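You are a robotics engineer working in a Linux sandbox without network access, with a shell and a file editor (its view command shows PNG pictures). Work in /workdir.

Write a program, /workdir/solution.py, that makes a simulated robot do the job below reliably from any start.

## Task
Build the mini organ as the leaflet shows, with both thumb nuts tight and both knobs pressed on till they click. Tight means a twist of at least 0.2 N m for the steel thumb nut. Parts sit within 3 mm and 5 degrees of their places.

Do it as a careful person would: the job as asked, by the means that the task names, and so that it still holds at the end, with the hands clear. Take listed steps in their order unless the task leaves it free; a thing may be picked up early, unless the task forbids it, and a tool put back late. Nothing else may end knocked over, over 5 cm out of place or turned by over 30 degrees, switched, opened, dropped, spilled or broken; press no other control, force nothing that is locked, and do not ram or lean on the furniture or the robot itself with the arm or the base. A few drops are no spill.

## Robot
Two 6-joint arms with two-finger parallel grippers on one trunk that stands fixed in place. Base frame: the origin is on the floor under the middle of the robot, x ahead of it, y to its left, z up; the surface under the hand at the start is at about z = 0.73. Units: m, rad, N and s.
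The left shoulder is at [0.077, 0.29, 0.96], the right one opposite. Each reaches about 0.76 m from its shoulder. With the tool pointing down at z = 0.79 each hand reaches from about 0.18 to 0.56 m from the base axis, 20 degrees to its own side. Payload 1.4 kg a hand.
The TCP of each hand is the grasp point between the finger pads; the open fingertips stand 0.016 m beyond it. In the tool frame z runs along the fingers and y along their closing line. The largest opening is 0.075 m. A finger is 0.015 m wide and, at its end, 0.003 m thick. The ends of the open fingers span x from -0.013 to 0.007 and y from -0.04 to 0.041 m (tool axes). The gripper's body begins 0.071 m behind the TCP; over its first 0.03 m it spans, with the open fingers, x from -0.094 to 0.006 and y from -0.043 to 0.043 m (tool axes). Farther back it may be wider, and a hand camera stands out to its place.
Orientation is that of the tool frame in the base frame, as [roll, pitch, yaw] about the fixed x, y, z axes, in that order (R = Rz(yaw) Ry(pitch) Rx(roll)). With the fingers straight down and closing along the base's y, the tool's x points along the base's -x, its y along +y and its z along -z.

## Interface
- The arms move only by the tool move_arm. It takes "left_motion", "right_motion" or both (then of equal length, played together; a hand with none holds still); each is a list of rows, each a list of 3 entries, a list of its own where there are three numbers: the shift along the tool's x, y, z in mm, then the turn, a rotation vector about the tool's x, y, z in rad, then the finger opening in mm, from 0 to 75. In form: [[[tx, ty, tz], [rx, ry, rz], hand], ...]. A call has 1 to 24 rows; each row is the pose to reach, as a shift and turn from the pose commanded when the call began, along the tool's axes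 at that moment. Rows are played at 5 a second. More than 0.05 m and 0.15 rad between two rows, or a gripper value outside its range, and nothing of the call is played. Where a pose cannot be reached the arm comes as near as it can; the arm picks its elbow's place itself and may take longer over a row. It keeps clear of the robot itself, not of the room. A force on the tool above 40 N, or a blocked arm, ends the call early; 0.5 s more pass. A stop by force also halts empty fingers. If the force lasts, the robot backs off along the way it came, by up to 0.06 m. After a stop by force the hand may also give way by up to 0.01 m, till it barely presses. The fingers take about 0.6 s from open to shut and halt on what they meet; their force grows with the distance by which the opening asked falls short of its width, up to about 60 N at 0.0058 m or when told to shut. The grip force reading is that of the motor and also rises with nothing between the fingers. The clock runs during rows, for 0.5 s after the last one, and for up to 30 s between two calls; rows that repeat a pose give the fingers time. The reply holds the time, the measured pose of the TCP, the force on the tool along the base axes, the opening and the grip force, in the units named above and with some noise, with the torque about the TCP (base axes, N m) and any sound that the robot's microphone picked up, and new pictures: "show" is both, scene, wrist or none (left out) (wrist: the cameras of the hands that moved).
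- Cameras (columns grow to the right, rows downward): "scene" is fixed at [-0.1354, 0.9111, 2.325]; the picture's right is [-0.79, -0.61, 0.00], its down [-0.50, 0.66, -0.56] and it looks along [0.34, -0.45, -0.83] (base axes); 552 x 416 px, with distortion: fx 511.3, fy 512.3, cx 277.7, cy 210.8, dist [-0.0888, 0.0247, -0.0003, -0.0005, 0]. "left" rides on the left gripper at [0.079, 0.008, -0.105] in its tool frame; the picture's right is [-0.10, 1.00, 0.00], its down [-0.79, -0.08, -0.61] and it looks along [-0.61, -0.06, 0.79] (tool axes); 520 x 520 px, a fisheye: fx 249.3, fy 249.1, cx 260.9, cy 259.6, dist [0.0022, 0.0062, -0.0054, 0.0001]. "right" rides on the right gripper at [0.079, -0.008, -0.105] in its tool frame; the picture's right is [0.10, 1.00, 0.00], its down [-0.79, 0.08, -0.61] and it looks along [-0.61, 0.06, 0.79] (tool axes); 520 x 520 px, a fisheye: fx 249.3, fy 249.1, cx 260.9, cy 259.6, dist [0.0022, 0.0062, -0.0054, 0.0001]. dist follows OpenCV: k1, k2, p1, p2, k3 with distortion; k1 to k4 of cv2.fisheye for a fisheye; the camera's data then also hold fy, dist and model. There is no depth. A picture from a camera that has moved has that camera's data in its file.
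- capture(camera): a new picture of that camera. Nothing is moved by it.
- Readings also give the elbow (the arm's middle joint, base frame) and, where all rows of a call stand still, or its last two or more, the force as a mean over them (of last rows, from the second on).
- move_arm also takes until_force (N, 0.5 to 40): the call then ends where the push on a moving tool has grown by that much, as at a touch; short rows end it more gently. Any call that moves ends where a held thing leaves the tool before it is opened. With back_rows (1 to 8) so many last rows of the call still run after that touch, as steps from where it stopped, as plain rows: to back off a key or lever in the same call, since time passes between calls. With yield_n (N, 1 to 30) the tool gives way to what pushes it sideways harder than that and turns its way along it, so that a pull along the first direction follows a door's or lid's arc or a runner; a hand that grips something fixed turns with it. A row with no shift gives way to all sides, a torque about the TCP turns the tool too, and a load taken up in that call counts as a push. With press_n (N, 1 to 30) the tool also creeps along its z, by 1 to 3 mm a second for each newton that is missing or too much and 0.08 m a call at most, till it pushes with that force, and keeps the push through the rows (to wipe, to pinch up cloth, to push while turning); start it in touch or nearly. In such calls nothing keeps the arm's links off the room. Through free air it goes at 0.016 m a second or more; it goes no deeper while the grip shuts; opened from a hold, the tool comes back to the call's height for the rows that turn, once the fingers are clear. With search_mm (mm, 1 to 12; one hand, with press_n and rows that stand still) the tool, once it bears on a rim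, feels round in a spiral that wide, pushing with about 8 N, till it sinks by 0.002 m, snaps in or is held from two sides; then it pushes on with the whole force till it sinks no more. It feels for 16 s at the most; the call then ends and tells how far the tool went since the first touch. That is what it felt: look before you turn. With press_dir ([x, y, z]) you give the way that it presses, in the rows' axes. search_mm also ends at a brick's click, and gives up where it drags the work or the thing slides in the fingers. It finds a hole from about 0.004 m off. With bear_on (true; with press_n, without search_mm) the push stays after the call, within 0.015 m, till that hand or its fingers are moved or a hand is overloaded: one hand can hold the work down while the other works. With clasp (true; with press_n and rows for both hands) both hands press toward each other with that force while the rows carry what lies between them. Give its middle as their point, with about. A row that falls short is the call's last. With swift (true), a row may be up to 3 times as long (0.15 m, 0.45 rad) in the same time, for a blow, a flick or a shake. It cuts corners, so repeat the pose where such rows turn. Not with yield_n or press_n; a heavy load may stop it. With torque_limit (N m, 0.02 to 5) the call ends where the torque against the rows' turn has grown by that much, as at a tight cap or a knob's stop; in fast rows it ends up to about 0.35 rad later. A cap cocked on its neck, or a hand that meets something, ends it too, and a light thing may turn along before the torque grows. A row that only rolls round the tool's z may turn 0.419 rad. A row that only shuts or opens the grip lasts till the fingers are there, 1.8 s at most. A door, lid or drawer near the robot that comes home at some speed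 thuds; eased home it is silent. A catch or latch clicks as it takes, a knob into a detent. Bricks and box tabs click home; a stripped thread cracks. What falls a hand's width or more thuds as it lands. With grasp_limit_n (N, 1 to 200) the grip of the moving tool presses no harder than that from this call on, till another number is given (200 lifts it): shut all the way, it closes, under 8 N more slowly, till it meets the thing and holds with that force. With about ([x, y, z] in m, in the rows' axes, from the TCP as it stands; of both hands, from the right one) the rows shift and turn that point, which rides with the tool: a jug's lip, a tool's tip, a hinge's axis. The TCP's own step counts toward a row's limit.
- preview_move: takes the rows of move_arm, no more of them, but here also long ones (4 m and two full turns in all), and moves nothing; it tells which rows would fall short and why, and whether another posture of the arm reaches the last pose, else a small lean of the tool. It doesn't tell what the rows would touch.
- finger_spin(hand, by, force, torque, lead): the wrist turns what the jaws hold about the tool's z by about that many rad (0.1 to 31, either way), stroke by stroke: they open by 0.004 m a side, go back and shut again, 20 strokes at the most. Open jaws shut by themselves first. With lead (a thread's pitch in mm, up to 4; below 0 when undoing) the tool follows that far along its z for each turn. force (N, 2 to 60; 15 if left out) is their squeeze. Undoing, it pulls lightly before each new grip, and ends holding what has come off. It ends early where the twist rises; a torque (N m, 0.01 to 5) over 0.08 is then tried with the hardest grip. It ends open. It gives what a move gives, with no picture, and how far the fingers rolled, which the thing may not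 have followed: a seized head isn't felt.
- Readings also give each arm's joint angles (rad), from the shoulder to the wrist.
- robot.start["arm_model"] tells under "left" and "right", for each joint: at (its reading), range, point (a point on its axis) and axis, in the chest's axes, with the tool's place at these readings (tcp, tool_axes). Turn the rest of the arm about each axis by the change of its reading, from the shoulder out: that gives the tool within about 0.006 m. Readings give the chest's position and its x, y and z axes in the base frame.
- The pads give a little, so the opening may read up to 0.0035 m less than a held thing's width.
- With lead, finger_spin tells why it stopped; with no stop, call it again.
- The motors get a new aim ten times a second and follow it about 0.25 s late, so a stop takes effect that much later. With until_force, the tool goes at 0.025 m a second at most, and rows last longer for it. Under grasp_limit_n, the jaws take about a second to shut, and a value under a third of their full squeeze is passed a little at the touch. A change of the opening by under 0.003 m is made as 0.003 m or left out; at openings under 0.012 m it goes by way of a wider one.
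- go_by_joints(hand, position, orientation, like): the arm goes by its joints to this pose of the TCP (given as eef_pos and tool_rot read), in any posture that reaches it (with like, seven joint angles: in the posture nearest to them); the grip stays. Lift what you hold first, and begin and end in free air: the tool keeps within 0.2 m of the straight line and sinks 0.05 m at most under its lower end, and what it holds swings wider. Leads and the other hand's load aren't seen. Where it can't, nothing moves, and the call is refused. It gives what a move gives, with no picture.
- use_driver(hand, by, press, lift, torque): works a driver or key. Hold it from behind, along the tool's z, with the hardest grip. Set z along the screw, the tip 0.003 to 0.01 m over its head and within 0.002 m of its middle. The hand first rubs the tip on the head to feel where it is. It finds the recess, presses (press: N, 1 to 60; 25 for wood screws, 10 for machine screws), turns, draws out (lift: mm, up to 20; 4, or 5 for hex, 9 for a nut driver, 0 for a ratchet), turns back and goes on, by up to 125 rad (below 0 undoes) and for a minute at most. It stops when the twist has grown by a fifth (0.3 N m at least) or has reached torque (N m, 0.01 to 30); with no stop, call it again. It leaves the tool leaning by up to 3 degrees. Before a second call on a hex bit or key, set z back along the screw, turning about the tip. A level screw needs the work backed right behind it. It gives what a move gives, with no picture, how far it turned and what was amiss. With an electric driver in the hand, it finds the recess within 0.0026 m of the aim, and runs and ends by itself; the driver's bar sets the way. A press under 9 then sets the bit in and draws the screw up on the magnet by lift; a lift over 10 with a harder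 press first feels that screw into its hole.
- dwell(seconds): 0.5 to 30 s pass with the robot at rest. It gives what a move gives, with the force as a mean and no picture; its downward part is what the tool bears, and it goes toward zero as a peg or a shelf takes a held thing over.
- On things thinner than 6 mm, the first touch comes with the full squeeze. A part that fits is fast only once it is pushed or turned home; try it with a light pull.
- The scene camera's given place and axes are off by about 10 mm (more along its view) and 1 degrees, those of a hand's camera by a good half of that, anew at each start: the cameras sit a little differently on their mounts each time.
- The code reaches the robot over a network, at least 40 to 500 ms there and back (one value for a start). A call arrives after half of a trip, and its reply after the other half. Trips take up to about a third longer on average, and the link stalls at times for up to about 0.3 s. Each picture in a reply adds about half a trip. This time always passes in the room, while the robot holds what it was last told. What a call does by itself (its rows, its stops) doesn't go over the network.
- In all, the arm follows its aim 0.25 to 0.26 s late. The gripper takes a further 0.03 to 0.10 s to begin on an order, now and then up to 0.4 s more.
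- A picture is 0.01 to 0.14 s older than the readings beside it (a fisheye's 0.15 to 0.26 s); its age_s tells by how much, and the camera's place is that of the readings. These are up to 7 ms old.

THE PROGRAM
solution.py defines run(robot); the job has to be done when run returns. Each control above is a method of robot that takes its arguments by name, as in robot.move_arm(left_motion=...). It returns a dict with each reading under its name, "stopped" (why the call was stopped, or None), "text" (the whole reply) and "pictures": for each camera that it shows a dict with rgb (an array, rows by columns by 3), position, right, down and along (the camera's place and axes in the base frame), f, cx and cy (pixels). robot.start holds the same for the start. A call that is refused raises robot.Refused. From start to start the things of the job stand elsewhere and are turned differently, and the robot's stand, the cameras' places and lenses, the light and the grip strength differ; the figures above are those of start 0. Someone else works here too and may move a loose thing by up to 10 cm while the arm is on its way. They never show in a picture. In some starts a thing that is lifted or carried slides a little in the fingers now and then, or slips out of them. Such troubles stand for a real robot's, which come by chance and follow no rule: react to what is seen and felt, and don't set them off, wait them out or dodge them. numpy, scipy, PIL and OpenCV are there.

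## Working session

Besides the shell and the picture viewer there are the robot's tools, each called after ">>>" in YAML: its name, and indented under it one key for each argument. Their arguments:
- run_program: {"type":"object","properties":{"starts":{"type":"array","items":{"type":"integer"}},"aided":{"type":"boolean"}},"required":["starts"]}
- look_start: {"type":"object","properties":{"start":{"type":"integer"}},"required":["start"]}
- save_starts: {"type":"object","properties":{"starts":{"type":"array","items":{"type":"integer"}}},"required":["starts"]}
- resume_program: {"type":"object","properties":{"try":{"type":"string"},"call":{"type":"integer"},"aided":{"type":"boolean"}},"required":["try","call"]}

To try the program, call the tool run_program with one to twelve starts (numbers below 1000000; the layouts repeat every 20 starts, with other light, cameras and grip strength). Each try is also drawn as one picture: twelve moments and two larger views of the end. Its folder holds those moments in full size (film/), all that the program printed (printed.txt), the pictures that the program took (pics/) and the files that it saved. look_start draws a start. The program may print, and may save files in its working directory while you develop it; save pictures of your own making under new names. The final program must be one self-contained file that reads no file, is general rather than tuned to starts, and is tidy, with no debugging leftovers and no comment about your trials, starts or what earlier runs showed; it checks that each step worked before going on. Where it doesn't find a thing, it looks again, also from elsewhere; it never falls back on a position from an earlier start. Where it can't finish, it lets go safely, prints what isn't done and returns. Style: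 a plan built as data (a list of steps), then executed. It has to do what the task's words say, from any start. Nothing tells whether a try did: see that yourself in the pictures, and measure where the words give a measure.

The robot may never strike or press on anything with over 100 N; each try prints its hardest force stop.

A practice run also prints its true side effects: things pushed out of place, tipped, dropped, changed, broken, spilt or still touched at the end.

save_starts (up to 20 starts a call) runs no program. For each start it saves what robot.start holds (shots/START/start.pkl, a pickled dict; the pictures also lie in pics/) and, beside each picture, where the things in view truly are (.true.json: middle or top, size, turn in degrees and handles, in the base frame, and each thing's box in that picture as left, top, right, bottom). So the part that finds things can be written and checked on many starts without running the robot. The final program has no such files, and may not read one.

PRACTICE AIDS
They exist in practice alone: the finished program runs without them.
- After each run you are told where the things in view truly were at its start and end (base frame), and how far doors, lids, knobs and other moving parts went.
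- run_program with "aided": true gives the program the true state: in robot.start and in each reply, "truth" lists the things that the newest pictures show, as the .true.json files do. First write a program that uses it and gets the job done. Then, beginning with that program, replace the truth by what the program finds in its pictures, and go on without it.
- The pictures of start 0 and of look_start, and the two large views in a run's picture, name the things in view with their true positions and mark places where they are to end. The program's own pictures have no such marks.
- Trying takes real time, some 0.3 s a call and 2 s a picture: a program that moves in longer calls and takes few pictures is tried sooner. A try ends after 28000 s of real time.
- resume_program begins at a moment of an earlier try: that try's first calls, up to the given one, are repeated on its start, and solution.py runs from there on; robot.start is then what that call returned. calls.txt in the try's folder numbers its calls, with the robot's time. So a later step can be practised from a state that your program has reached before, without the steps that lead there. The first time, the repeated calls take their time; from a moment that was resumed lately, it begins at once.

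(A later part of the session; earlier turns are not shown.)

>>> run_program:
  starts: [81,82,83,86,87,88,89,91,92,93,95,98]

```text
start 81: the program ran to its end; ended at 2191 s after 735 calls; force stops 0; side effects: none; picture: runs/017_start81/film.png
truly, at the start (base frame, m): mini organ case middle [0.393, 0.077, 0.769], turned -90.0 degrees; loose white key middle [0.443, 0.314, 0.746], turned -91.0 degrees; loose white key middle [0.267, 0.314, 0.746], turned -90.0 degrees; loose white key middle [0.515, 0.482, 0.746], turned -72.0 degrees; loose white key middle [0.206, 0.182, 0.746], turned 180.0 degrees; loose white key middle [0.542, 0.367, 0.745], turned 96.0 degrees; loose white key middle [0.443, 0.258, 0.746], turned -89.0 degrees; loose white key middle [0.267, 0.371, 0.746], turned -92.0 degrees; loose white key middle [0.399, 0.421, 0.746], turned 165.0 degrees; loose black key middle [0.27, -0.086, 0.751], turned -93.0 degrees; loose black key middle [0.243, -0.145, 0.751], turned -89.0 degrees; loose black key middle [0.243, -0.194, 0.751], turned -91.0 degrees; loose black key middle [0.28, -0.239, 0.751], turned 106.0 degrees; loose black key middle [0.217, -0.335, 0.751], turned -48.0 degrees; contact strip middle [0.238, 0.077, 0.742], turned -90.0 degrees; encoder circuit board middle [0.36, -0.168, 0.763], turned -90.0 degrees
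truly, at the end (base frame, m): mini organ case middle [0.365, 0.065, 0.769], turned -92.0 degrees; loose white key middle [0.354, 0.147, 0.764], turned -91.0 degrees; loose white key middle [0.351, 0.054, 0.764], turned -91.0 degrees; loose white key middle [0.352, 0.1, 0.764], turned -91.0 degrees; loose white key middle [0.352, 0.077, 0.764], turned -92.0 degrees; loose white key middle [0.35, 0.031, 0.764], turned -92.0 degrees; loose white key middle [0.353, 0.124, 0.764], turned -92.0 degrees; loose white key middle [0.349, 0.007, 0.764], turned -92.0 degrees; loose white key middle [0.349, -0.016, 0.764], turned -91.0 degrees; loose black key middle [0.373, 0.018, 0.769], turned -92.0 degrees; loose black key middle [0.376, 0.112, 0.769], turned -92.0 degrees; loose black key middle [0.375, 0.065, 0.769], turned -91.0 degrees; loose black key middle [0.376, 0.135, 0.769], turned -92.0 degrees; loose black key middle [0.374, 0.042, 0.769], turned -92.0 degrees; contact strip middle [0.337, 0.068, 0.752], turned -92.0 degrees; encoder circuit board middle [0.437, 0.063, 0.777], turned -92.0 degrees
Trouble with "lay the board in": the board has slipped out of the fingers
Trouble with "put black key 1 on its pins": the black key has slipped out of the fingers
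Trouble with "put black key 5 on its pins": the black key has slipped out of the fingers
Trouble with "put black key 5 on its pins": the black key could not be taken up
Trouble with "press the left knob on": the knob has slipped out of the fingers
The organ is built.
calls 735 t 2191.3 cpu 311

start 82: the program ran to its end; ended at 1772 s after 593 calls; force stops 0; side effects: none; picture: runs/017_start82/film.png
truly, at the start (base frame, m): mini organ case middle [0.535, 0.023, 0.769], turned -90.0 degrees; loose white key middle [0.585, 0.26, 0.746], turned -91.0 degrees; loose white key middle [0.409, 0.26, 0.746], turned -90.0 degrees; loose white key middle [0.585, 0.428, 0.746], turned -92.0 degrees; loose white key middle [0.409, 0.203, 0.746], turned -88.0 degrees; loose white key middle [0.585, 0.315, 0.746], turned -88.0 degrees; loose white key middle [0.585, 0.204, 0.746], turned -89.0 degrees; loose white key middle [0.416, 0.315, 0.746], turned 76.0 degrees; loose white key middle [0.585, 0.372, 0.746], turned -90.0 degrees; loose black key middle [0.386, -0.152, 0.751], turned -92.0 degrees; loose black key middle [0.386, -0.2, 0.751], turned -89.0 degrees; loose black key middle [0.4, -0.247, 0.751], turned -105.0 degrees; loose black key middle [0.408, -0.328, 0.751], turned -112.0 degrees; loose black key middle [0.364, -0.397, 0.751], turned -83.0 degrees; contact strip middle [0.383, 0.008, 0.742], turned -64.0 degrees; encoder circuit board middle [0.503, -0.222, 0.763], turned -90.0 degrees
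truly, at the end (base frame, m): mini organ case middle [0.413, -0.005, 0.769], turned -90.0 degrees; loose white key middle [0.399, 0.007, 0.764], turned -90.0 degrees; loose white key middle [0.399, 0.054, 0.764], turned -90.0 degrees; loose white key middle [0.399, -0.063, 0.764], turned -89.0 degrees; loose white key middle [0.4, 0.077, 0.764], turned -90.0 degrees; loose white key middle [0.4, -0.016, 0.764], turned -90.0 degrees; loose white key middle [0.399, -0.039, 0.764], turned -90.0 degrees; loose white key middle [0.399, 0.03, 0.764], turned -90.0 degrees; loose white key middle [0.399, -0.086, 0.764], turned -90.0 degrees; loose black key middle [0.423, 0.065, 0.769], turned -90.0 degrees; loose black key middle [0.422, 0.042, 0.769], turned -90.0 degrees; loose black key middle [0.422, -0.051, 0.769], turned -89.0 degrees; loose black key middle [0.422, -0.005, 0.769], turned -90.0 degrees; loose black key middle [0.422, -0.028, 0.769], turned -90.0 degrees; top cover middle [0.475, -0.004, 0.785], turned -90.0 degrees; steel thumb nut middle [0.474, -0.11, 0.804], turned 68.0 degrees
Trouble with "lay the contact strip in": the strip has slipped out of the fingers
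Trouble with "put black key 1 on its pins": the black key has slipped out of the fingers
Trouble with "put the cover on": the cover does not go on
Trouble with "screw the right thumb nut tight": the nut has slipped out of the fingers
Trouble with "screw the right thumb nut tight": the nut cannot be reached for turning
Trouble with "screw the right thumb nut tight": the nut cannot be reached for turning
Trouble with "screw the right thumb nut tight": the nut cannot be reached for turning
FAILED screw the right thumb nut tight
The organ is built.
calls 593 t 1771.6 cpu 200

start 83: the program ran to its end; ended at 1974 s after 637 calls; force stops 0; side effects: none; picture: runs/017_start83/film.png
truly, at the start (base frame, m): mini organ case middle [0.535, -0.027, 0.769], turned -90.0 degrees; loose white key middle [0.585, 0.21, 0.746], turned -91.0 degrees; loose white key middle [0.409, 0.21, 0.746], turned -90.0 degrees; loose white key middle [0.626, 0.382, 0.746], turned 95.0 degrees; loose white key middle [0.409, 0.153, 0.746], turned -88.0 degrees; loose white key middle [0.668, 0.272, 0.746], turned -90.0 degrees; loose white key middle [0.585, 0.154, 0.746], turned -89.0 degrees; loose white key middle [0.403, 0.271, 0.746], turned -82.0 degrees; loose white key middle [0.688, 0.313, 0.745], turned 91.0 degrees; loose black key middle [0.363, -0.197, 0.751], turned -112.0 degrees; loose black key middle [0.551, -0.414, 0.751], turned -11.0 degrees; loose black key middle [0.386, -0.298, 0.751], turned -91.0 degrees; loose black key middle [0.36, -0.38, 0.751], turned -6.0 degrees; loose black key middle [0.438, -0.431, 0.751], turned -10.0 degrees; contact strip middle [0.38, -0.027, 0.742], turned -90.0 degrees; encoder circuit board middle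 [0.495, -0.261, 0.763], turned -96.0 degrees
truly, at the end (base frame, m): mini organ case middle [0.411, -0.026, 0.769], turned -90.0 degrees; loose white key middle [0.397, -0.013, 0.764], turned -90.0 degrees; loose white key middle [0.397, 0.033, 0.764], turned -90.0 degrees; loose white key middle [0.396, -0.084, 0.764], turned -90.0 degrees; loose white key middle [0.397, 0.056, 0.764], turned -91.0 degrees; loose white key middle [0.396, -0.06, 0.764], turned -90.0 degrees; loose white key middle [0.397, -0.038, 0.764], turned -91.0 degrees; loose white key middle [0.397, 0.009, 0.764], turned -90.0 degrees; loose white key middle [0.396, -0.107, 0.764], turned -91.0 degrees; loose black key middle [0.42, 0.045, 0.769], turned -90.0 degrees; loose black key middle [0.42, -0.049, 0.769], turned -90.0 degrees; loose black key middle [0.42, -0.072, 0.769], turned -90.0 degrees; loose black key middle [0.421, 0.021, 0.769], turned -90.0 degrees; loose black key middle [0.42, -0.025, 0.769], turned -90.0 degrees; encoder circuit board middle [0.483, -0.026, 0.777], turned -90.0 degrees; top cover middle [0.472, -0.026, 0.785], turned -91.0 degrees
Trouble with "put the E key on its pins": the E/B key has slipped out of the fingers
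Trouble with "put black key 1 on its pins": the black key has slipped out of the fingers
Trouble with "put the cover on": the cover does not go on
Trouble with "press the right knob on": the knob could not be taken up
The organ is built.
calls 637 t 1973.8 cpu 219

start 86: the program ran to its end; ended at 2725 s after 718 calls; force stops 0; side effects: none; picture: runs/017_start86/film.png
truly, at the start (base frame, m): mini organ case middle [0.435, -0.077, 0.769], turned -90.0 degrees; loose white key middle [0.485, 0.16, 0.746], turned -91.0 degrees; loose white key middle [0.309, 0.16, 0.746], turned -90.0 degrees; loose white key middle [0.568, 0.35, 0.746], turned -71.0 degrees; loose white key middle [0.309, 0.103, 0.746], turned -88.0 degrees; loose white key middle [0.485, 0.215, 0.746], turned -88.0 degrees; loose white key middle [0.485, 0.104, 0.746], turned -89.0 degrees; loose white key middle [0.367, 0.269, 0.746], turned -8.0 degrees; loose white key middle [0.485, 0.272, 0.746], turned -90.0 degrees; loose black key middle [0.327, -0.244, 0.751], turned -67.0 degrees; loose black key middle [0.286, -0.3, 0.751], turned -89.0 degrees; loose black key middle [0.286, -0.348, 0.751], turned -91.0 degrees; loose black key middle [0.296, -0.392, 0.751], turned 106.0 degrees; loose black key middle [0.458, -0.386, 0.751], turned -1.0 degrees; contact strip middle [0.28, -0.077, 0.742], turned -90.0 degrees; encoder circuit board middle [0.403, -0.322, 0.763], turned -90.0 degrees
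truly, at the end (base frame, m): mini organ case middle [0.362, -0.076, 0.769], turned -90.0 degrees; loose white key middle [0.347, 0.006, 0.763], turned -90.0 degrees; loose white key middle [0.348, -0.111, 0.763], turned -91.0 degrees; loose white key middle [0.348, -0.134, 0.763], turned -90.0 degrees; loose white key middle [0.348, -0.064, 0.763], turned -90.0 degrees; loose white key middle [0.347, -0.087, 0.763], turned -90.0 degrees; loose white key middle [0.347, -0.017, 0.763], turned -90.0 degrees; loose white key middle [0.347, -0.04, 0.763], turned -90.0 degrees; loose white key middle [0.347, -0.157, 0.763], turned -90.0 degrees; loose black key middle [0.327, -0.244, 0.751], turned -67.0 degrees; loose black key middle [0.286, -0.3, 0.751], turned -89.0 degrees; loose black key middle [0.286, -0.348, 0.751], turned -91.0 degrees; loose black key middle [0.296, -0.392, 0.751], turned 106.0 degrees; loose black key middle [0.458, -0.386, 0.751], turned -1.0 degrees; contact strip middle [0.263, -0.062, 0.742], turned -90.0 degrees; encoder circuit board middle [0.433, -0.076, 0.777], turned -90.0 degrees
Trouble with "lay the contact strip in": no strip is to be seen
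Trouble with "lay the contact strip in": no strip is to be seen
Trouble with "lay the contact strip in": no strip is to be seen
Trouble with "lay the contact strip in": no strip is to be seen
FAILED lay the contact strip in
Trouble with "put black key 1 on its pins": no black key is to be seen
Trouble with "put black key 1 on its pins": no black key is to be seen
Trouble with "put black key 1 on its pins": no black key is to be seen
Trouble with "put black key 1 on its pins": no black key is to be seen
FAILED put black key 1 on its pins
Trouble with "put black key 2 on its pins": no black key is to be seen
Trouble with "put black key 2 on its pins": no black key is to be seen
Trouble with "put black key 2 on its pins": no black key is to be seen
Trouble with "put black key 2 on its pins": no black key is to be seen
FAILED put black key 2 on its pins
Not done: put black key 3 on its pins; put black key 4 on its pins; put black key 5 on its pins; put the cover on; screw the left thumb nut tight; screw the right thumb nut tight; press the left knob on; press the right knob on
calls 718 t 2724.8 cpu 757

start 87: the program ran to its end; ended at 1747 s after 562 calls; force stops 0; side effects: none; picture: runs/017_start87/film.png
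truly, at the start (base frame, m): mini organ case middle [0.435, -0.077, 0.769], turned -90.0 degrees; loose white key middle [0.485, 0.16, 0.746], turned -91.0 degrees; loose white key middle [0.309, 0.16, 0.746], turned -90.0 degrees; loose white key middle [0.454, 0.325, 0.746], turned 94.0 degrees; loose white key middle [0.309, 0.103, 0.746], turned -88.0 degrees; loose white key middle [0.485, 0.215, 0.746], turned -88.0 degrees; loose white key middle [0.485, 0.104, 0.746], turned -89.0 degrees; loose white key middle [0.309, 0.216, 0.746], turned -92.0 degrees; loose white key middle [0.485, 0.272, 0.746], turned -90.0 degrees; loose black key middle [0.286, -0.252, 0.751], turned -92.0 degrees; loose black key middle [0.286, -0.3, 0.751], turned -89.0 degrees; loose black key middle [0.3, -0.503, 0.751], turned -133.0 degrees; loose black key middle [0.286, -0.396, 0.751], turned -88.0 degrees; loose black key middle [0.286, -0.444, 0.751], turned -90.0 degrees; contact strip middle [0.272, -0.114, 0.742], turned -90.0 degrees; encoder circuit board middle [0.403, -0.322, 0.763], turned -90.0 degrees
truly, at the end (base frame, m): mini organ case middle [0.341, -0.081, 0.769], turned -90.0 degrees; loose white key middle [0.327, 0.0, 0.764], turned -90.0 degrees; loose white key middle [0.327, -0.023, 0.764], turned -90.0 degrees; loose white key middle [0.327, -0.139, 0.764], turned -90.0 degrees; loose white key middle [0.327, -0.07, 0.764], turned -90.0 degrees; loose white key middle [0.327, -0.093, 0.764], turned -90.0 degrees; loose white key middle [0.326, -0.116, 0.764], turned -90.0 degrees; loose white key middle [0.327, -0.046, 0.764], turned -90.0 degrees; loose white key middle [0.326, -0.163, 0.764], turned -90.0 degrees; loose black key middle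 [0.351, -0.034, 0.769], turned -90.0 degrees; loose black key middle [0.35, -0.128, 0.769], turned -90.0 degrees; loose black key middle [0.35, -0.011, 0.769], turned -90.0 degrees; loose black key middle [0.35, -0.082, 0.769], turned -90.0 degrees; loose black key middle [0.351, -0.104, 0.769], turned -91.0 degrees; contact strip middle [0.313, -0.081, 0.752], turned -90.0 degrees; encoder circuit board middle [0.413, -0.082, 0.777], turned -90.0 degrees
Trouble with "put the E key on its pins": the E/B key has slipped out of the fingers
Trouble with "put black key 2 on its pins": the black key has slipped out of the fingers
Trouble with "screw the right thumb nut tight": no nut is to be seen
Trouble with "screw the right thumb nut tight": no nut is to be seen
Trouble with "screw the right thumb nut tight": no nut is to be seen
Trouble with "screw the right thumb nut tight": no nut is to be seen
FAILED screw the right thumb nut tight
Trouble with "press the left knob on": the knob has slipped out of the fingers
The organ is built.
calls 562 t 1746.7 cpu 274

start 88: the program ran to its end; ended at 1985 s after 688 calls; force stops 0; side effects: none; picture: runs/017_start88/film.png
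truly, at the start (base frame, m): mini organ case middle [0.385, 0.073, 0.769], turned -90.0 degrees; loose white key middle [0.435, 0.31, 0.746], turned -91.0 degrees; loose white key middle [0.259, 0.31, 0.746], turned -90.0 degrees; loose white key middle [0.433, 0.485, 0.746], turned 66.0 degrees; loose white key middle [0.238, 0.237, 0.746], turned -98.0 degrees; loose white key middle [0.433, 0.366, 0.746], turned 83.0 degrees; loose white key middle [0.435, 0.254, 0.746], turned -89.0 degrees; loose white key middle [0.259, 0.366, 0.746], turned -92.0 degrees; loose white key middle [0.435, 0.422, 0.746], turned -90.0 degrees; loose black key middle [0.187, 0.114, 0.751], turned 21.0 degrees; loose black key middle [0.264, -0.137, 0.751], turned -129.0 degrees; loose black key middle [0.212, -0.297, 0.751], turned 92.0 degrees; loose black key middle [0.236, -0.246, 0.751], turned -88.0 degrees; loose black key middle [0.351, -0.296, 0.751], turned -100.0 degrees; contact strip middle [0.23, 0.073, 0.742], turned -90.0 degrees; encoder circuit board middle [0.345, -0.194, 0.763], turned 103.0 degrees
truly, at the end (base frame, m): mini organ case middle [0.386, 0.074, 0.769], turned -90.0 degrees; loose white key middle [0.372, 0.155, 0.764], turned -90.0 degrees; loose white key middle [0.372, 0.062, 0.764], turned -90.0 degrees; loose white key middle [0.372, 0.015, 0.764], turned -90.0 degrees; loose white key middle [0.372, 0.086, 0.764], turned -90.0 degrees; loose white key middle [0.372, 0.039, 0.764], turned -90.0 degrees; loose white key middle [0.372, 0.132, 0.764], turned -90.0 degrees; loose white key middle [0.372, 0.108, 0.764], turned -90.0 degrees; loose white key middle [0.372, -0.008, 0.764], turned -90.0 degrees; loose black key middle [0.396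, 0.027, 0.769], turned -90.0 degrees; loose black key middle [0.396, 0.12, 0.769], turned -90.0 degrees; loose black key middle [0.395, 0.05, 0.769], turned -90.0 degrees; loose black key middle [0.396, 0.074, 0.769], turned -90.0 degrees; loose black key middle [0.396, 0.144, 0.769], turned -90.0 degrees; top cover middle [0.447, 0.074, 0.785], turned -90.0 degrees; steel thumb nut middle [0.447, -0.032, 0.798], turned 113.0 degrees
Trouble with "put the D key on its pins": the D/G/A key has slipped out of the fingers
Trouble with "put black key 1 on its pins": the black key has slipped out of the fingers
Trouble with "screw the right thumb nut tight": the nut has slipped out of the fingers
Trouble with "press the right knob on": the knob could not be taken up
The organ is built.
calls 688 t 1984.7 cpu 252

start 89: the program ran to its end; ended at 1380 s after 473 calls; force stops 0; side effects: none; picture: runs/017_start89/film.png
truly, at the start (base frame, m): mini organ case middle [0.399, 0.069, 0.769], turned -90.0 degrees; loose white key middle [0.449, 0.306, 0.746], turned -91.0 degrees; loose white key middle [0.273, 0.306, 0.746], turned -90.0 degrees; loose white key middle [0.4, 0.479, 0.746], turned 70.0 degrees; loose white key middle [0.273, 0.249, 0.746], turned -88.0 degrees; loose white key middle [0.449, 0.362, 0.746], turned -88.0 degrees; loose white key middle [0.449, 0.25, 0.746], turned -89.0 degrees; loose white key middle [0.273, 0.362, 0.746], turned -91.0 degrees; loose white key middle [0.448, 0.418, 0.746], turned -90.0 degrees; loose black key middle [0.197, 0.091, 0.751], turned 179.0 degrees; loose black key middle [0.325, -0.346, 0.751], turned -85.0 degrees; loose black key middle [0.318, -0.252, 0.751], turned 1.0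 degrees; loose black key middle [0.301, -0.132, 0.751], turned -28.0 degrees; loose black key middle [0.411, -0.228, 0.751], turned -7.0 degrees; contact strip middle [0.24, -0.009, 0.742], turned 94.0 degrees; encoder circuit board middle [0.368, -0.176, 0.763], turned -90.0 degrees
truly, at the end (base frame, m): mini organ case middle [0.363, 0.067, 0.769], turned -91.0 degrees; loose white key middle [0.351, 0.15, 0.764], turned -91.0 degrees; loose white key middle [0.35, 0.033, 0.764], turned -91.0 degrees; loose white key middle [0.349, 0.009, 0.764], turned -91.0 degrees; loose white key middle [0.35, 0.08, 0.764], turned -91.0 degrees; loose white key middle [0.349, 0.056, 0.764], turned -91.0 degrees; loose white key middle [0.35, 0.126, 0.764], turned -91.0 degrees; loose white key middle [0.35, 0.103, 0.764], turned -91.0 degrees; loose white key middle [0.349, -0.014, 0.764], turned -91.0 degrees; loose black key middle [0.372, 0.021, 0.769], turned -91.0 degrees; loose black key middle [0.373, 0.068, 0.769], turned -91.0 degrees; loose black key middle [0.373, 0.114, 0.769], turned -91.0 degrees; loose black key middle [0.372, 0.045, 0.769], turned -91.0 degrees; loose black key middle [0.374, 0.138, 0.769], turned -91.0 degrees; encoder circuit board middle [0.436, 0.067, 0.777], turned -91.0 degrees; top cover middle [0.425, 0.066, 0.785], turned -91.0 degrees
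Trouble with "lay the board in": the board has slipped out of the fingers
Trouble with "put black key 1 on its pins": the black key has slipped out of the fingers
The organ is built.
calls 473 t 1379.6 cpu 176

start 91: the program ran to its end; ended at 1661 s after 591 calls; force stops 0; side effects: none; picture: runs/017_start91/film.png
truly, at the start (base frame, m): mini organ case middle [0.385, 0.123, 0.769], turned -90.0 degrees; loose white key middle [0.435, 0.36, 0.746], turned -91.0 degrees; loose white key middle [0.259, 0.36, 0.746], turned -90.0 degrees; loose white key middle [0.435, 0.528, 0.746], turned -92.0 degrees; loose white key middle [0.259, 0.304, 0.746], turned -88.0 degrees; loose white key middle [0.435, 0.415, 0.746], turned -88.0 degrees; loose white key middle [0.435, 0.304, 0.746], turned -89.0 degrees; loose white key middle [0.259, 0.416, 0.746], turned -92.0 degrees; loose white key middle [0.435, 0.472, 0.746], turned -90.0 degrees; loose black key middle [0.222, 0.051, 0.751], turned 80.0 degrees; loose black key middle [0.236, -0.1, 0.751], turned -89.0 degrees; loose black key middle [0.236, -0.148, 0.751], turned -91.0 degrees; loose black key middle [0.227, -0.29, 0.751], turned -46.0 degrees; loose black key middle [0.32, -0.302, 0.751], turned -118.0 degrees; contact strip middle [0.219, 0.19, 0.742], turned -115.0 degrees; encoder circuit board middle [0.353, -0.122, 0.763], turned -90.0 degrees
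truly, at the end (base frame, m): mini organ case middle [0.358, 0.101, 0.769], turned -94.0 degrees; loose white key middle [0.35, 0.183, 0.764], turned -94.0 degrees; loose white key middle [0.343, 0.067, 0.764], turned -94.0 degrees; loose white key middle [0.348, 0.136, 0.764], turned -94.0 degrees; loose white key middle [0.345, 0.113, 0.764], turned -94.0 degrees; loose white key middle [0.344, 0.09, 0.764], turned -94.0 degrees; loose white key middle [0.349, 0.16, 0.764], turned -94.0 degrees; loose white key middle [0.341, 0.044, 0.764], turned -94.0 degrees; loose white key middle [0.339, 0.02, 0.764], turned -94.0 degrees; loose black key middle [0.373, 0.169, 0.769], turned -94.0 degrees; loose black key middle [0.368, 0.1, 0.769], turned -94.0 degrees; loose black key middle [0.371, 0.146, 0.769], turned -94.0 degrees; loose black key middle [0.366, 0.076, 0.769], turned -94.0 degrees; loose black key middle [0.365, 0.053, 0.769], turned -94.0 degrees; encoder circuit board middle [0.43, 0.096, 0.777], turned -94.0 degrees; top cover middle [0.419, 0.096, 0.785], turned -94.0 degrees
Trouble with "put the B key on its pins": the E/B key has slipped out of the fingers
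Trouble with "put black key 2 on its pins": the black key has slipped out of the fingers
Trouble with "put black key 5 on its pins": the black key has slipped out of the fingers
Trouble with "press the left knob on": the knob has slipped out of the fingers
The organ is built.
calls 591 t 1661.1 cpu 237

start 92: the program ran to its end; ended at 2370 s after 662 calls; force stops 0; side effects: none; picture: runs/017_start92/film.png
truly, at the start (base frame, m): mini organ case middle [0.385, 0.023, 0.769], turned -90.0 degrees; loose white key middle [0.435, 0.26, 0.746], turned -91.0 degrees; loose white key middle [0.259, 0.26, 0.746], turned -90.0 degrees; loose white key middle [0.436, 0.442, 0.746], turned 94.0 degrees; loose white key middle [0.24, 0.209, 0.746], turned 102.0 degrees; loose white key middle [0.435, 0.315, 0.746], turned -88.0 degrees; loose white key middle [0.435, 0.204, 0.746], turned -89.0 degrees; loose white key middle [0.234, 0.325, 0.746], turned 74.0 degrees; loose white key middle [0.487, 0.364, 0.746], turned 90.0 degrees; loose black key middle [0.236, -0.152, 0.751], turned -92.0 degrees; loose black key middle [0.219, -0.292, 0.751], turned -73.0 degrees; loose black key middle [0.236, -0.248, 0.751], turned -91.0 degrees; loose black key middle [0.229, -0.39, 0.751], turned 91.0 degrees; loose black key middle [0.403, -0.215, 0.751], turned 7.0 degrees; contact strip middle [0.23, 0.023, 0.742], turned -90.0 degrees; encoder circuit board middle [0.342, -0.293, 0.763], turned 92.0 degrees
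truly, at the end (base frame, m): mini organ case middle [0.351, 0.005, 0.769], turned -91.0 degrees; loose white key middle [0.338, 0.087, 0.763], turned -91.0 degrees; loose white key middle [0.336, -0.03, 0.763], turned -91.0 degrees; loose white key middle [0.337, 0.04, 0.763], turned -91.0 degrees; loose white key middle [0.337, 0.017, 0.763], turned -91.0 degrees; loose white key middle [0.337, 0.063, 0.763], turned -91.0 degrees; loose white key middle [0.336, -0.007, 0.763], turned -91.0 degrees; loose white key middle [0.335, -0.053, 0.763], turned -91.0 degrees; loose white key middle [0.335, -0.076, 0.763], turned -91.0 degrees; loose black key middle [0.36, 0.051, 0.768], turned -91.0 degrees; loose black key middle [0.359, -0.019, 0.768], turned -92.0 degrees; loose black key middle [0.361, 0.075, 0.768], turned -91.0 degrees; loose black key middle [0.36, 0.005, 0.768], turned -90.0 degrees; loose black key middle [0.359, -0.042, 0.768], turned -91.0 degrees; contact strip middle [0.23, 0.023, 0.742], turned -90.0 degrees; top cover middle [0.412, 0.004, 0.785], turned -91.0 degrees
Trouble with "lay the contact strip in": the strip cannot be reached
Trouble with "lay the contact strip in": the strip cannot be reached
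Trouble with "lay the contact strip in": the strip cannot be reached
Trouble with "lay the contact strip in": the strip cannot be reached
FAILED lay the contact strip in
Trouble with "put the D key on its pins": the D/G/A key has slipped out of the fingers
Trouble with "put black key 1 on its pins": the black key has slipped out of the fingers
Trouble with "put black key 5 on its pins": the black key could not be taken up
The organ is built.
calls 662 t 2369.3 cpu 349

start 93: the program ran to its end; ended at 1510 s after 516 calls; force stops 0; side effects: none; picture: runs/017_start93/film.png
truly, at the start (base frame, m): mini organ case middle [0.435, 0.023, 0.769], turned -90.0 degrees; loose white key middle [0.485, 0.26, 0.746], turned -91.0 degrees; loose white key middle [0.297, 0.165, 0.746], turned 90.0 degrees; loose white key middle [0.545, 0.423, 0.746], turned -98.0 degrees; loose white key middle [0.309, 0.203, 0.746], turned -88.0 degrees; loose white key middle [0.485, 0.315, 0.746], turned -88.0 degrees; loose white key middle [0.485, 0.204, 0.746], turned -89.0 degrees; loose white key middle [0.271, 0.325, 0.746], turned 162.0 degrees; loose white key middle [0.485, 0.372, 0.746], turned -90.0 degrees; loose black key middle [0.33, -0.141, 0.751], turned -91.0 degrees; loose black key middle [0.286, -0.2, 0.751], turned -89.0 degrees; loose black key middle [0.316, -0.258, 0.751], turned -104.0 degrees; loose black key middle [0.331, -0.308, 0.751], turned -74.0 degrees; loose black key middle [0.267, -0.385, 0.751], turned -32.0 degrees; contact strip middle [0.28, 0.023, 0.742], turned -90.0 degrees; encoder circuit board middle [0.417, -0.183, 0.763], turned -93.0 degrees
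truly, at the end (base frame, m): mini organ case middle [0.361, 0.007, 0.769], turned -91.0 degrees; loose white key middle [0.348, 0.019, 0.764], turned -91.0 degrees; loose white key middle [0.348, 0.066, 0.764], turned -91.0 degrees; loose white key middle [0.346, -0.05, 0.764], turned -91.0 degrees; loose white key middle [0.348, 0.089, 0.764], turned -91.0 degrees; loose white key middle [0.347, -0.027, 0.764], turned -91.0 degrees; loose white key middle [0.347, -0.005, 0.764], turned -91.0 degrees; loose white key middle [0.348, 0.042, 0.764], turned -91.0 degrees; loose white key middle [0.346, -0.075, 0.764], turned -91.0 degrees; loose black key middle [0.37, -0.04, 0.769], turned -91.0 degrees; loose black key middle [0.37, -0.016, 0.769], turned -91.0 degrees; loose black key middle [0.372, 0.077, 0.769], turned -91.0 degrees; loose black key middle [0.371, 0.007, 0.769], turned -91.0 degrees; loose black key middle [0.371, 0.054, 0.769], turned -91.0 degrees; encoder circuit board middle [0.434, 0.006, 0.777], turned -91.0 degrees; top cover middle [0.422, 0.006, 0.785], turned -91.0 degrees
Trouble with "lay the board in": the board has slipped out of the fingers
Trouble with "put black key 1 on its pins": the black key has slipped out of the fingers
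The organ is built.
calls 516 t 1509.9 cpu 189

start 95: the program ran to its end; ended at 1764 s after 608 calls; force stops 0; side effects: none; picture: runs/017_start95/film.png
truly, at the start (base frame, m): mini organ case middle [0.535, 0.073, 0.769], turned -90.0 degrees; loose white key middle [0.585, 0.31, 0.746], turned -91.0 degrees; loose white key middle [0.382, 0.303, 0.746], turned -88.0 degrees; loose white key middle [0.577, 0.458, 0.746], turned -88.0 degrees; loose white key middle [0.409, 0.253, 0.746], turned -88.0 degrees; loose white key middle [0.585, 0.365, 0.746], turned -88.0 degrees; loose white key middle [0.585, 0.254, 0.746], turned -89.0 degrees; loose white key middle [0.409, 0.366, 0.746], turned -92.0 degrees; loose white key middle [0.572, 0.409, 0.746], turned -85.0 degrees; loose black key middle [0.412, 0.035, 0.751], turned -6.0 degrees; loose black key middle [0.386, -0.15, 0.751], turned -89.0 degrees; loose black key middle [0.386, -0.198, 0.751], turned -91.0 degrees; loose black key middle [0.386, -0.246, 0.751], turned -88.0 degrees; loose black key middle [0.383, -0.327, 0.751], turned -66.0 degrees; contact strip middle [0.38, 0.073, 0.742], turned -90.0 degrees; encoder circuit board middle [0.511, -0.164, 0.763], turned -100.0 degrees
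truly, at the end (base frame, m): mini organ case middle [0.41, 0.005, 0.769], turned -93.0 degrees; loose white key middle [0.397, 0.017, 0.764], turned -93.0 degrees; loose white key middle [0.399, 0.064, 0.764], turned -93.0 degrees; loose white key middle [0.393, -0.053, 0.764], turned -93.0 degrees; loose white key middle [0.4, 0.087, 0.764], turned -93.0 degrees; loose white key middle [0.394, -0.029, 0.764], turned -93.0 degrees; loose white key middle [0.395, -0.006, 0.764], turned -93.0 degrees; loose white key middle [0.398, 0.04, 0.764], turned -93.0 degrees; loose white key middle [0.392, -0.076, 0.764], turned -93.0 degrees; loose black key middle [0.418, -0.019, 0.769], turned -93.0 degrees; loose black key middle [0.417, -0.042, 0.769], turned -93.0 degrees; loose black key middle [0.423, 0.074, 0.769], turned -93.0 degrees; loose black key middle [0.422, 0.051, 0.769], turned -93.0 degrees; loose black key middle [0.419, 0.004, 0.769], turned -93.0 degrees; contact strip middle [0.381, 0.008, 0.752], turned 87.0 degrees; encoder circuit board middle [0.482, 0.001, 0.777], turned -93.0 degrees
Trouble with "put the E key on its pins": the E/B key has slipped out of the fingers
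Trouble with "put black key 1 on its pins": the black key has slipped out of the fingers
Trouble with "screw the right thumb nut tight": the nut has slipped out of the fingers
Trouble with "screw the right thumb nut tight": the nut has slipped out of the fingers
The organ is built.
calls 608 t 1763.8 cpu 235

start 98: the program ran to its end; ended at 1659 s after 549 calls; force stops 0; side effects: none; picture: runs/017_start98/film.png
truly, at the start (base frame, m): mini organ case middle [0.535, 0.073, 0.769], turned -90.0 degrees; loose white key middle [0.585, 0.31, 0.746], turned -91.0 degrees; loose white key middle [0.427, 0.538, 0.74], turned 4.0 degrees; loose white key middle [0.585, 0.478, 0.746], turned -92.0 degrees; loose white key middle [0.409, 0.253, 0.746], turned -88.0 degrees; loose white key middle [0.585, 0.365, 0.746], turned -88.0 degrees; loose white key middle [0.585, 0.254, 0.746], turned -89.0 degrees; loose white key middle [0.384, 0.358, 0.746], turned 93.0 degrees; loose white key middle [0.585, 0.422, 0.746], turned -90.0 degrees; loose black key middle [0.371, -0.08, 0.751], turned -130.0 degrees; loose black key middle [0.386, -0.15, 0.751], turned -89.0 degrees; loose black key middle [0.385, -0.207, 0.751], turned 56.0 degrees; loose black key middle [0.403, -0.346, 0.751], turned -113.0 degrees; loose black key middle [0.386, -0.294, 0.751], turned -90.0 degrees; contact strip middle [0.38, 0.073, 0.742], turned -90.0 degrees; encoder circuit board middle [0.503, -0.172, 0.763], turned -90.0 degrees
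truly, at the end (base frame, m): mini organ case middle [0.41, 0.006, 0.769], turned -90.0 degrees; loose white key middle [0.396, 0.018, 0.764], turned -90.0 degrees; loose white key middle [0.396, -0.029, 0.764], turned -90.0 degrees; loose white key middle [0.396, -0.052, 0.764], turned -90.0 degrees; loose white key middle [0.397, 0.088, 0.764], turned -90.0 degrees; loose white key middle [0.397, -0.006, 0.764], turned -90.0 degrees; loose white key middle [0.396, 0.065, 0.764], turned -90.0 degrees; loose white key middle [0.396, 0.041, 0.764], turned -90.0 degrees; loose white key middle [0.396, -0.075, 0.764], turned -90.0 degrees; loose black key middle [0.419, -0.017, 0.769], turned -90.0 degrees; loose black key middle [0.42, 0.076, 0.769], turned -90.0 degrees; loose black key middle [0.419, -0.041, 0.769], turned -90.0 degrees; loose black key middle [0.42, 0.053, 0.769], turned -90.0 degrees; loose black key middle [0.42, 0.006, 0.769], turned -90.0 degrees; top cover middle [0.471, 0.005, 0.785], turned -90.0 degrees; steel thumb nut middle [0.471, 0.112, 0.798], turned 139.0 degrees
Trouble with "lay the contact strip in": the strip has slipped out of the fingers
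Trouble with "put black key 1 on its pins": the black key has slipped out of the fingers
Trouble with "put the cover on": the cover does not go on
Trouble with "screw the right thumb nut tight": the nut has slipped out of the fingers
The organ is built.
calls 549 t 1659.1 cpu 173
```

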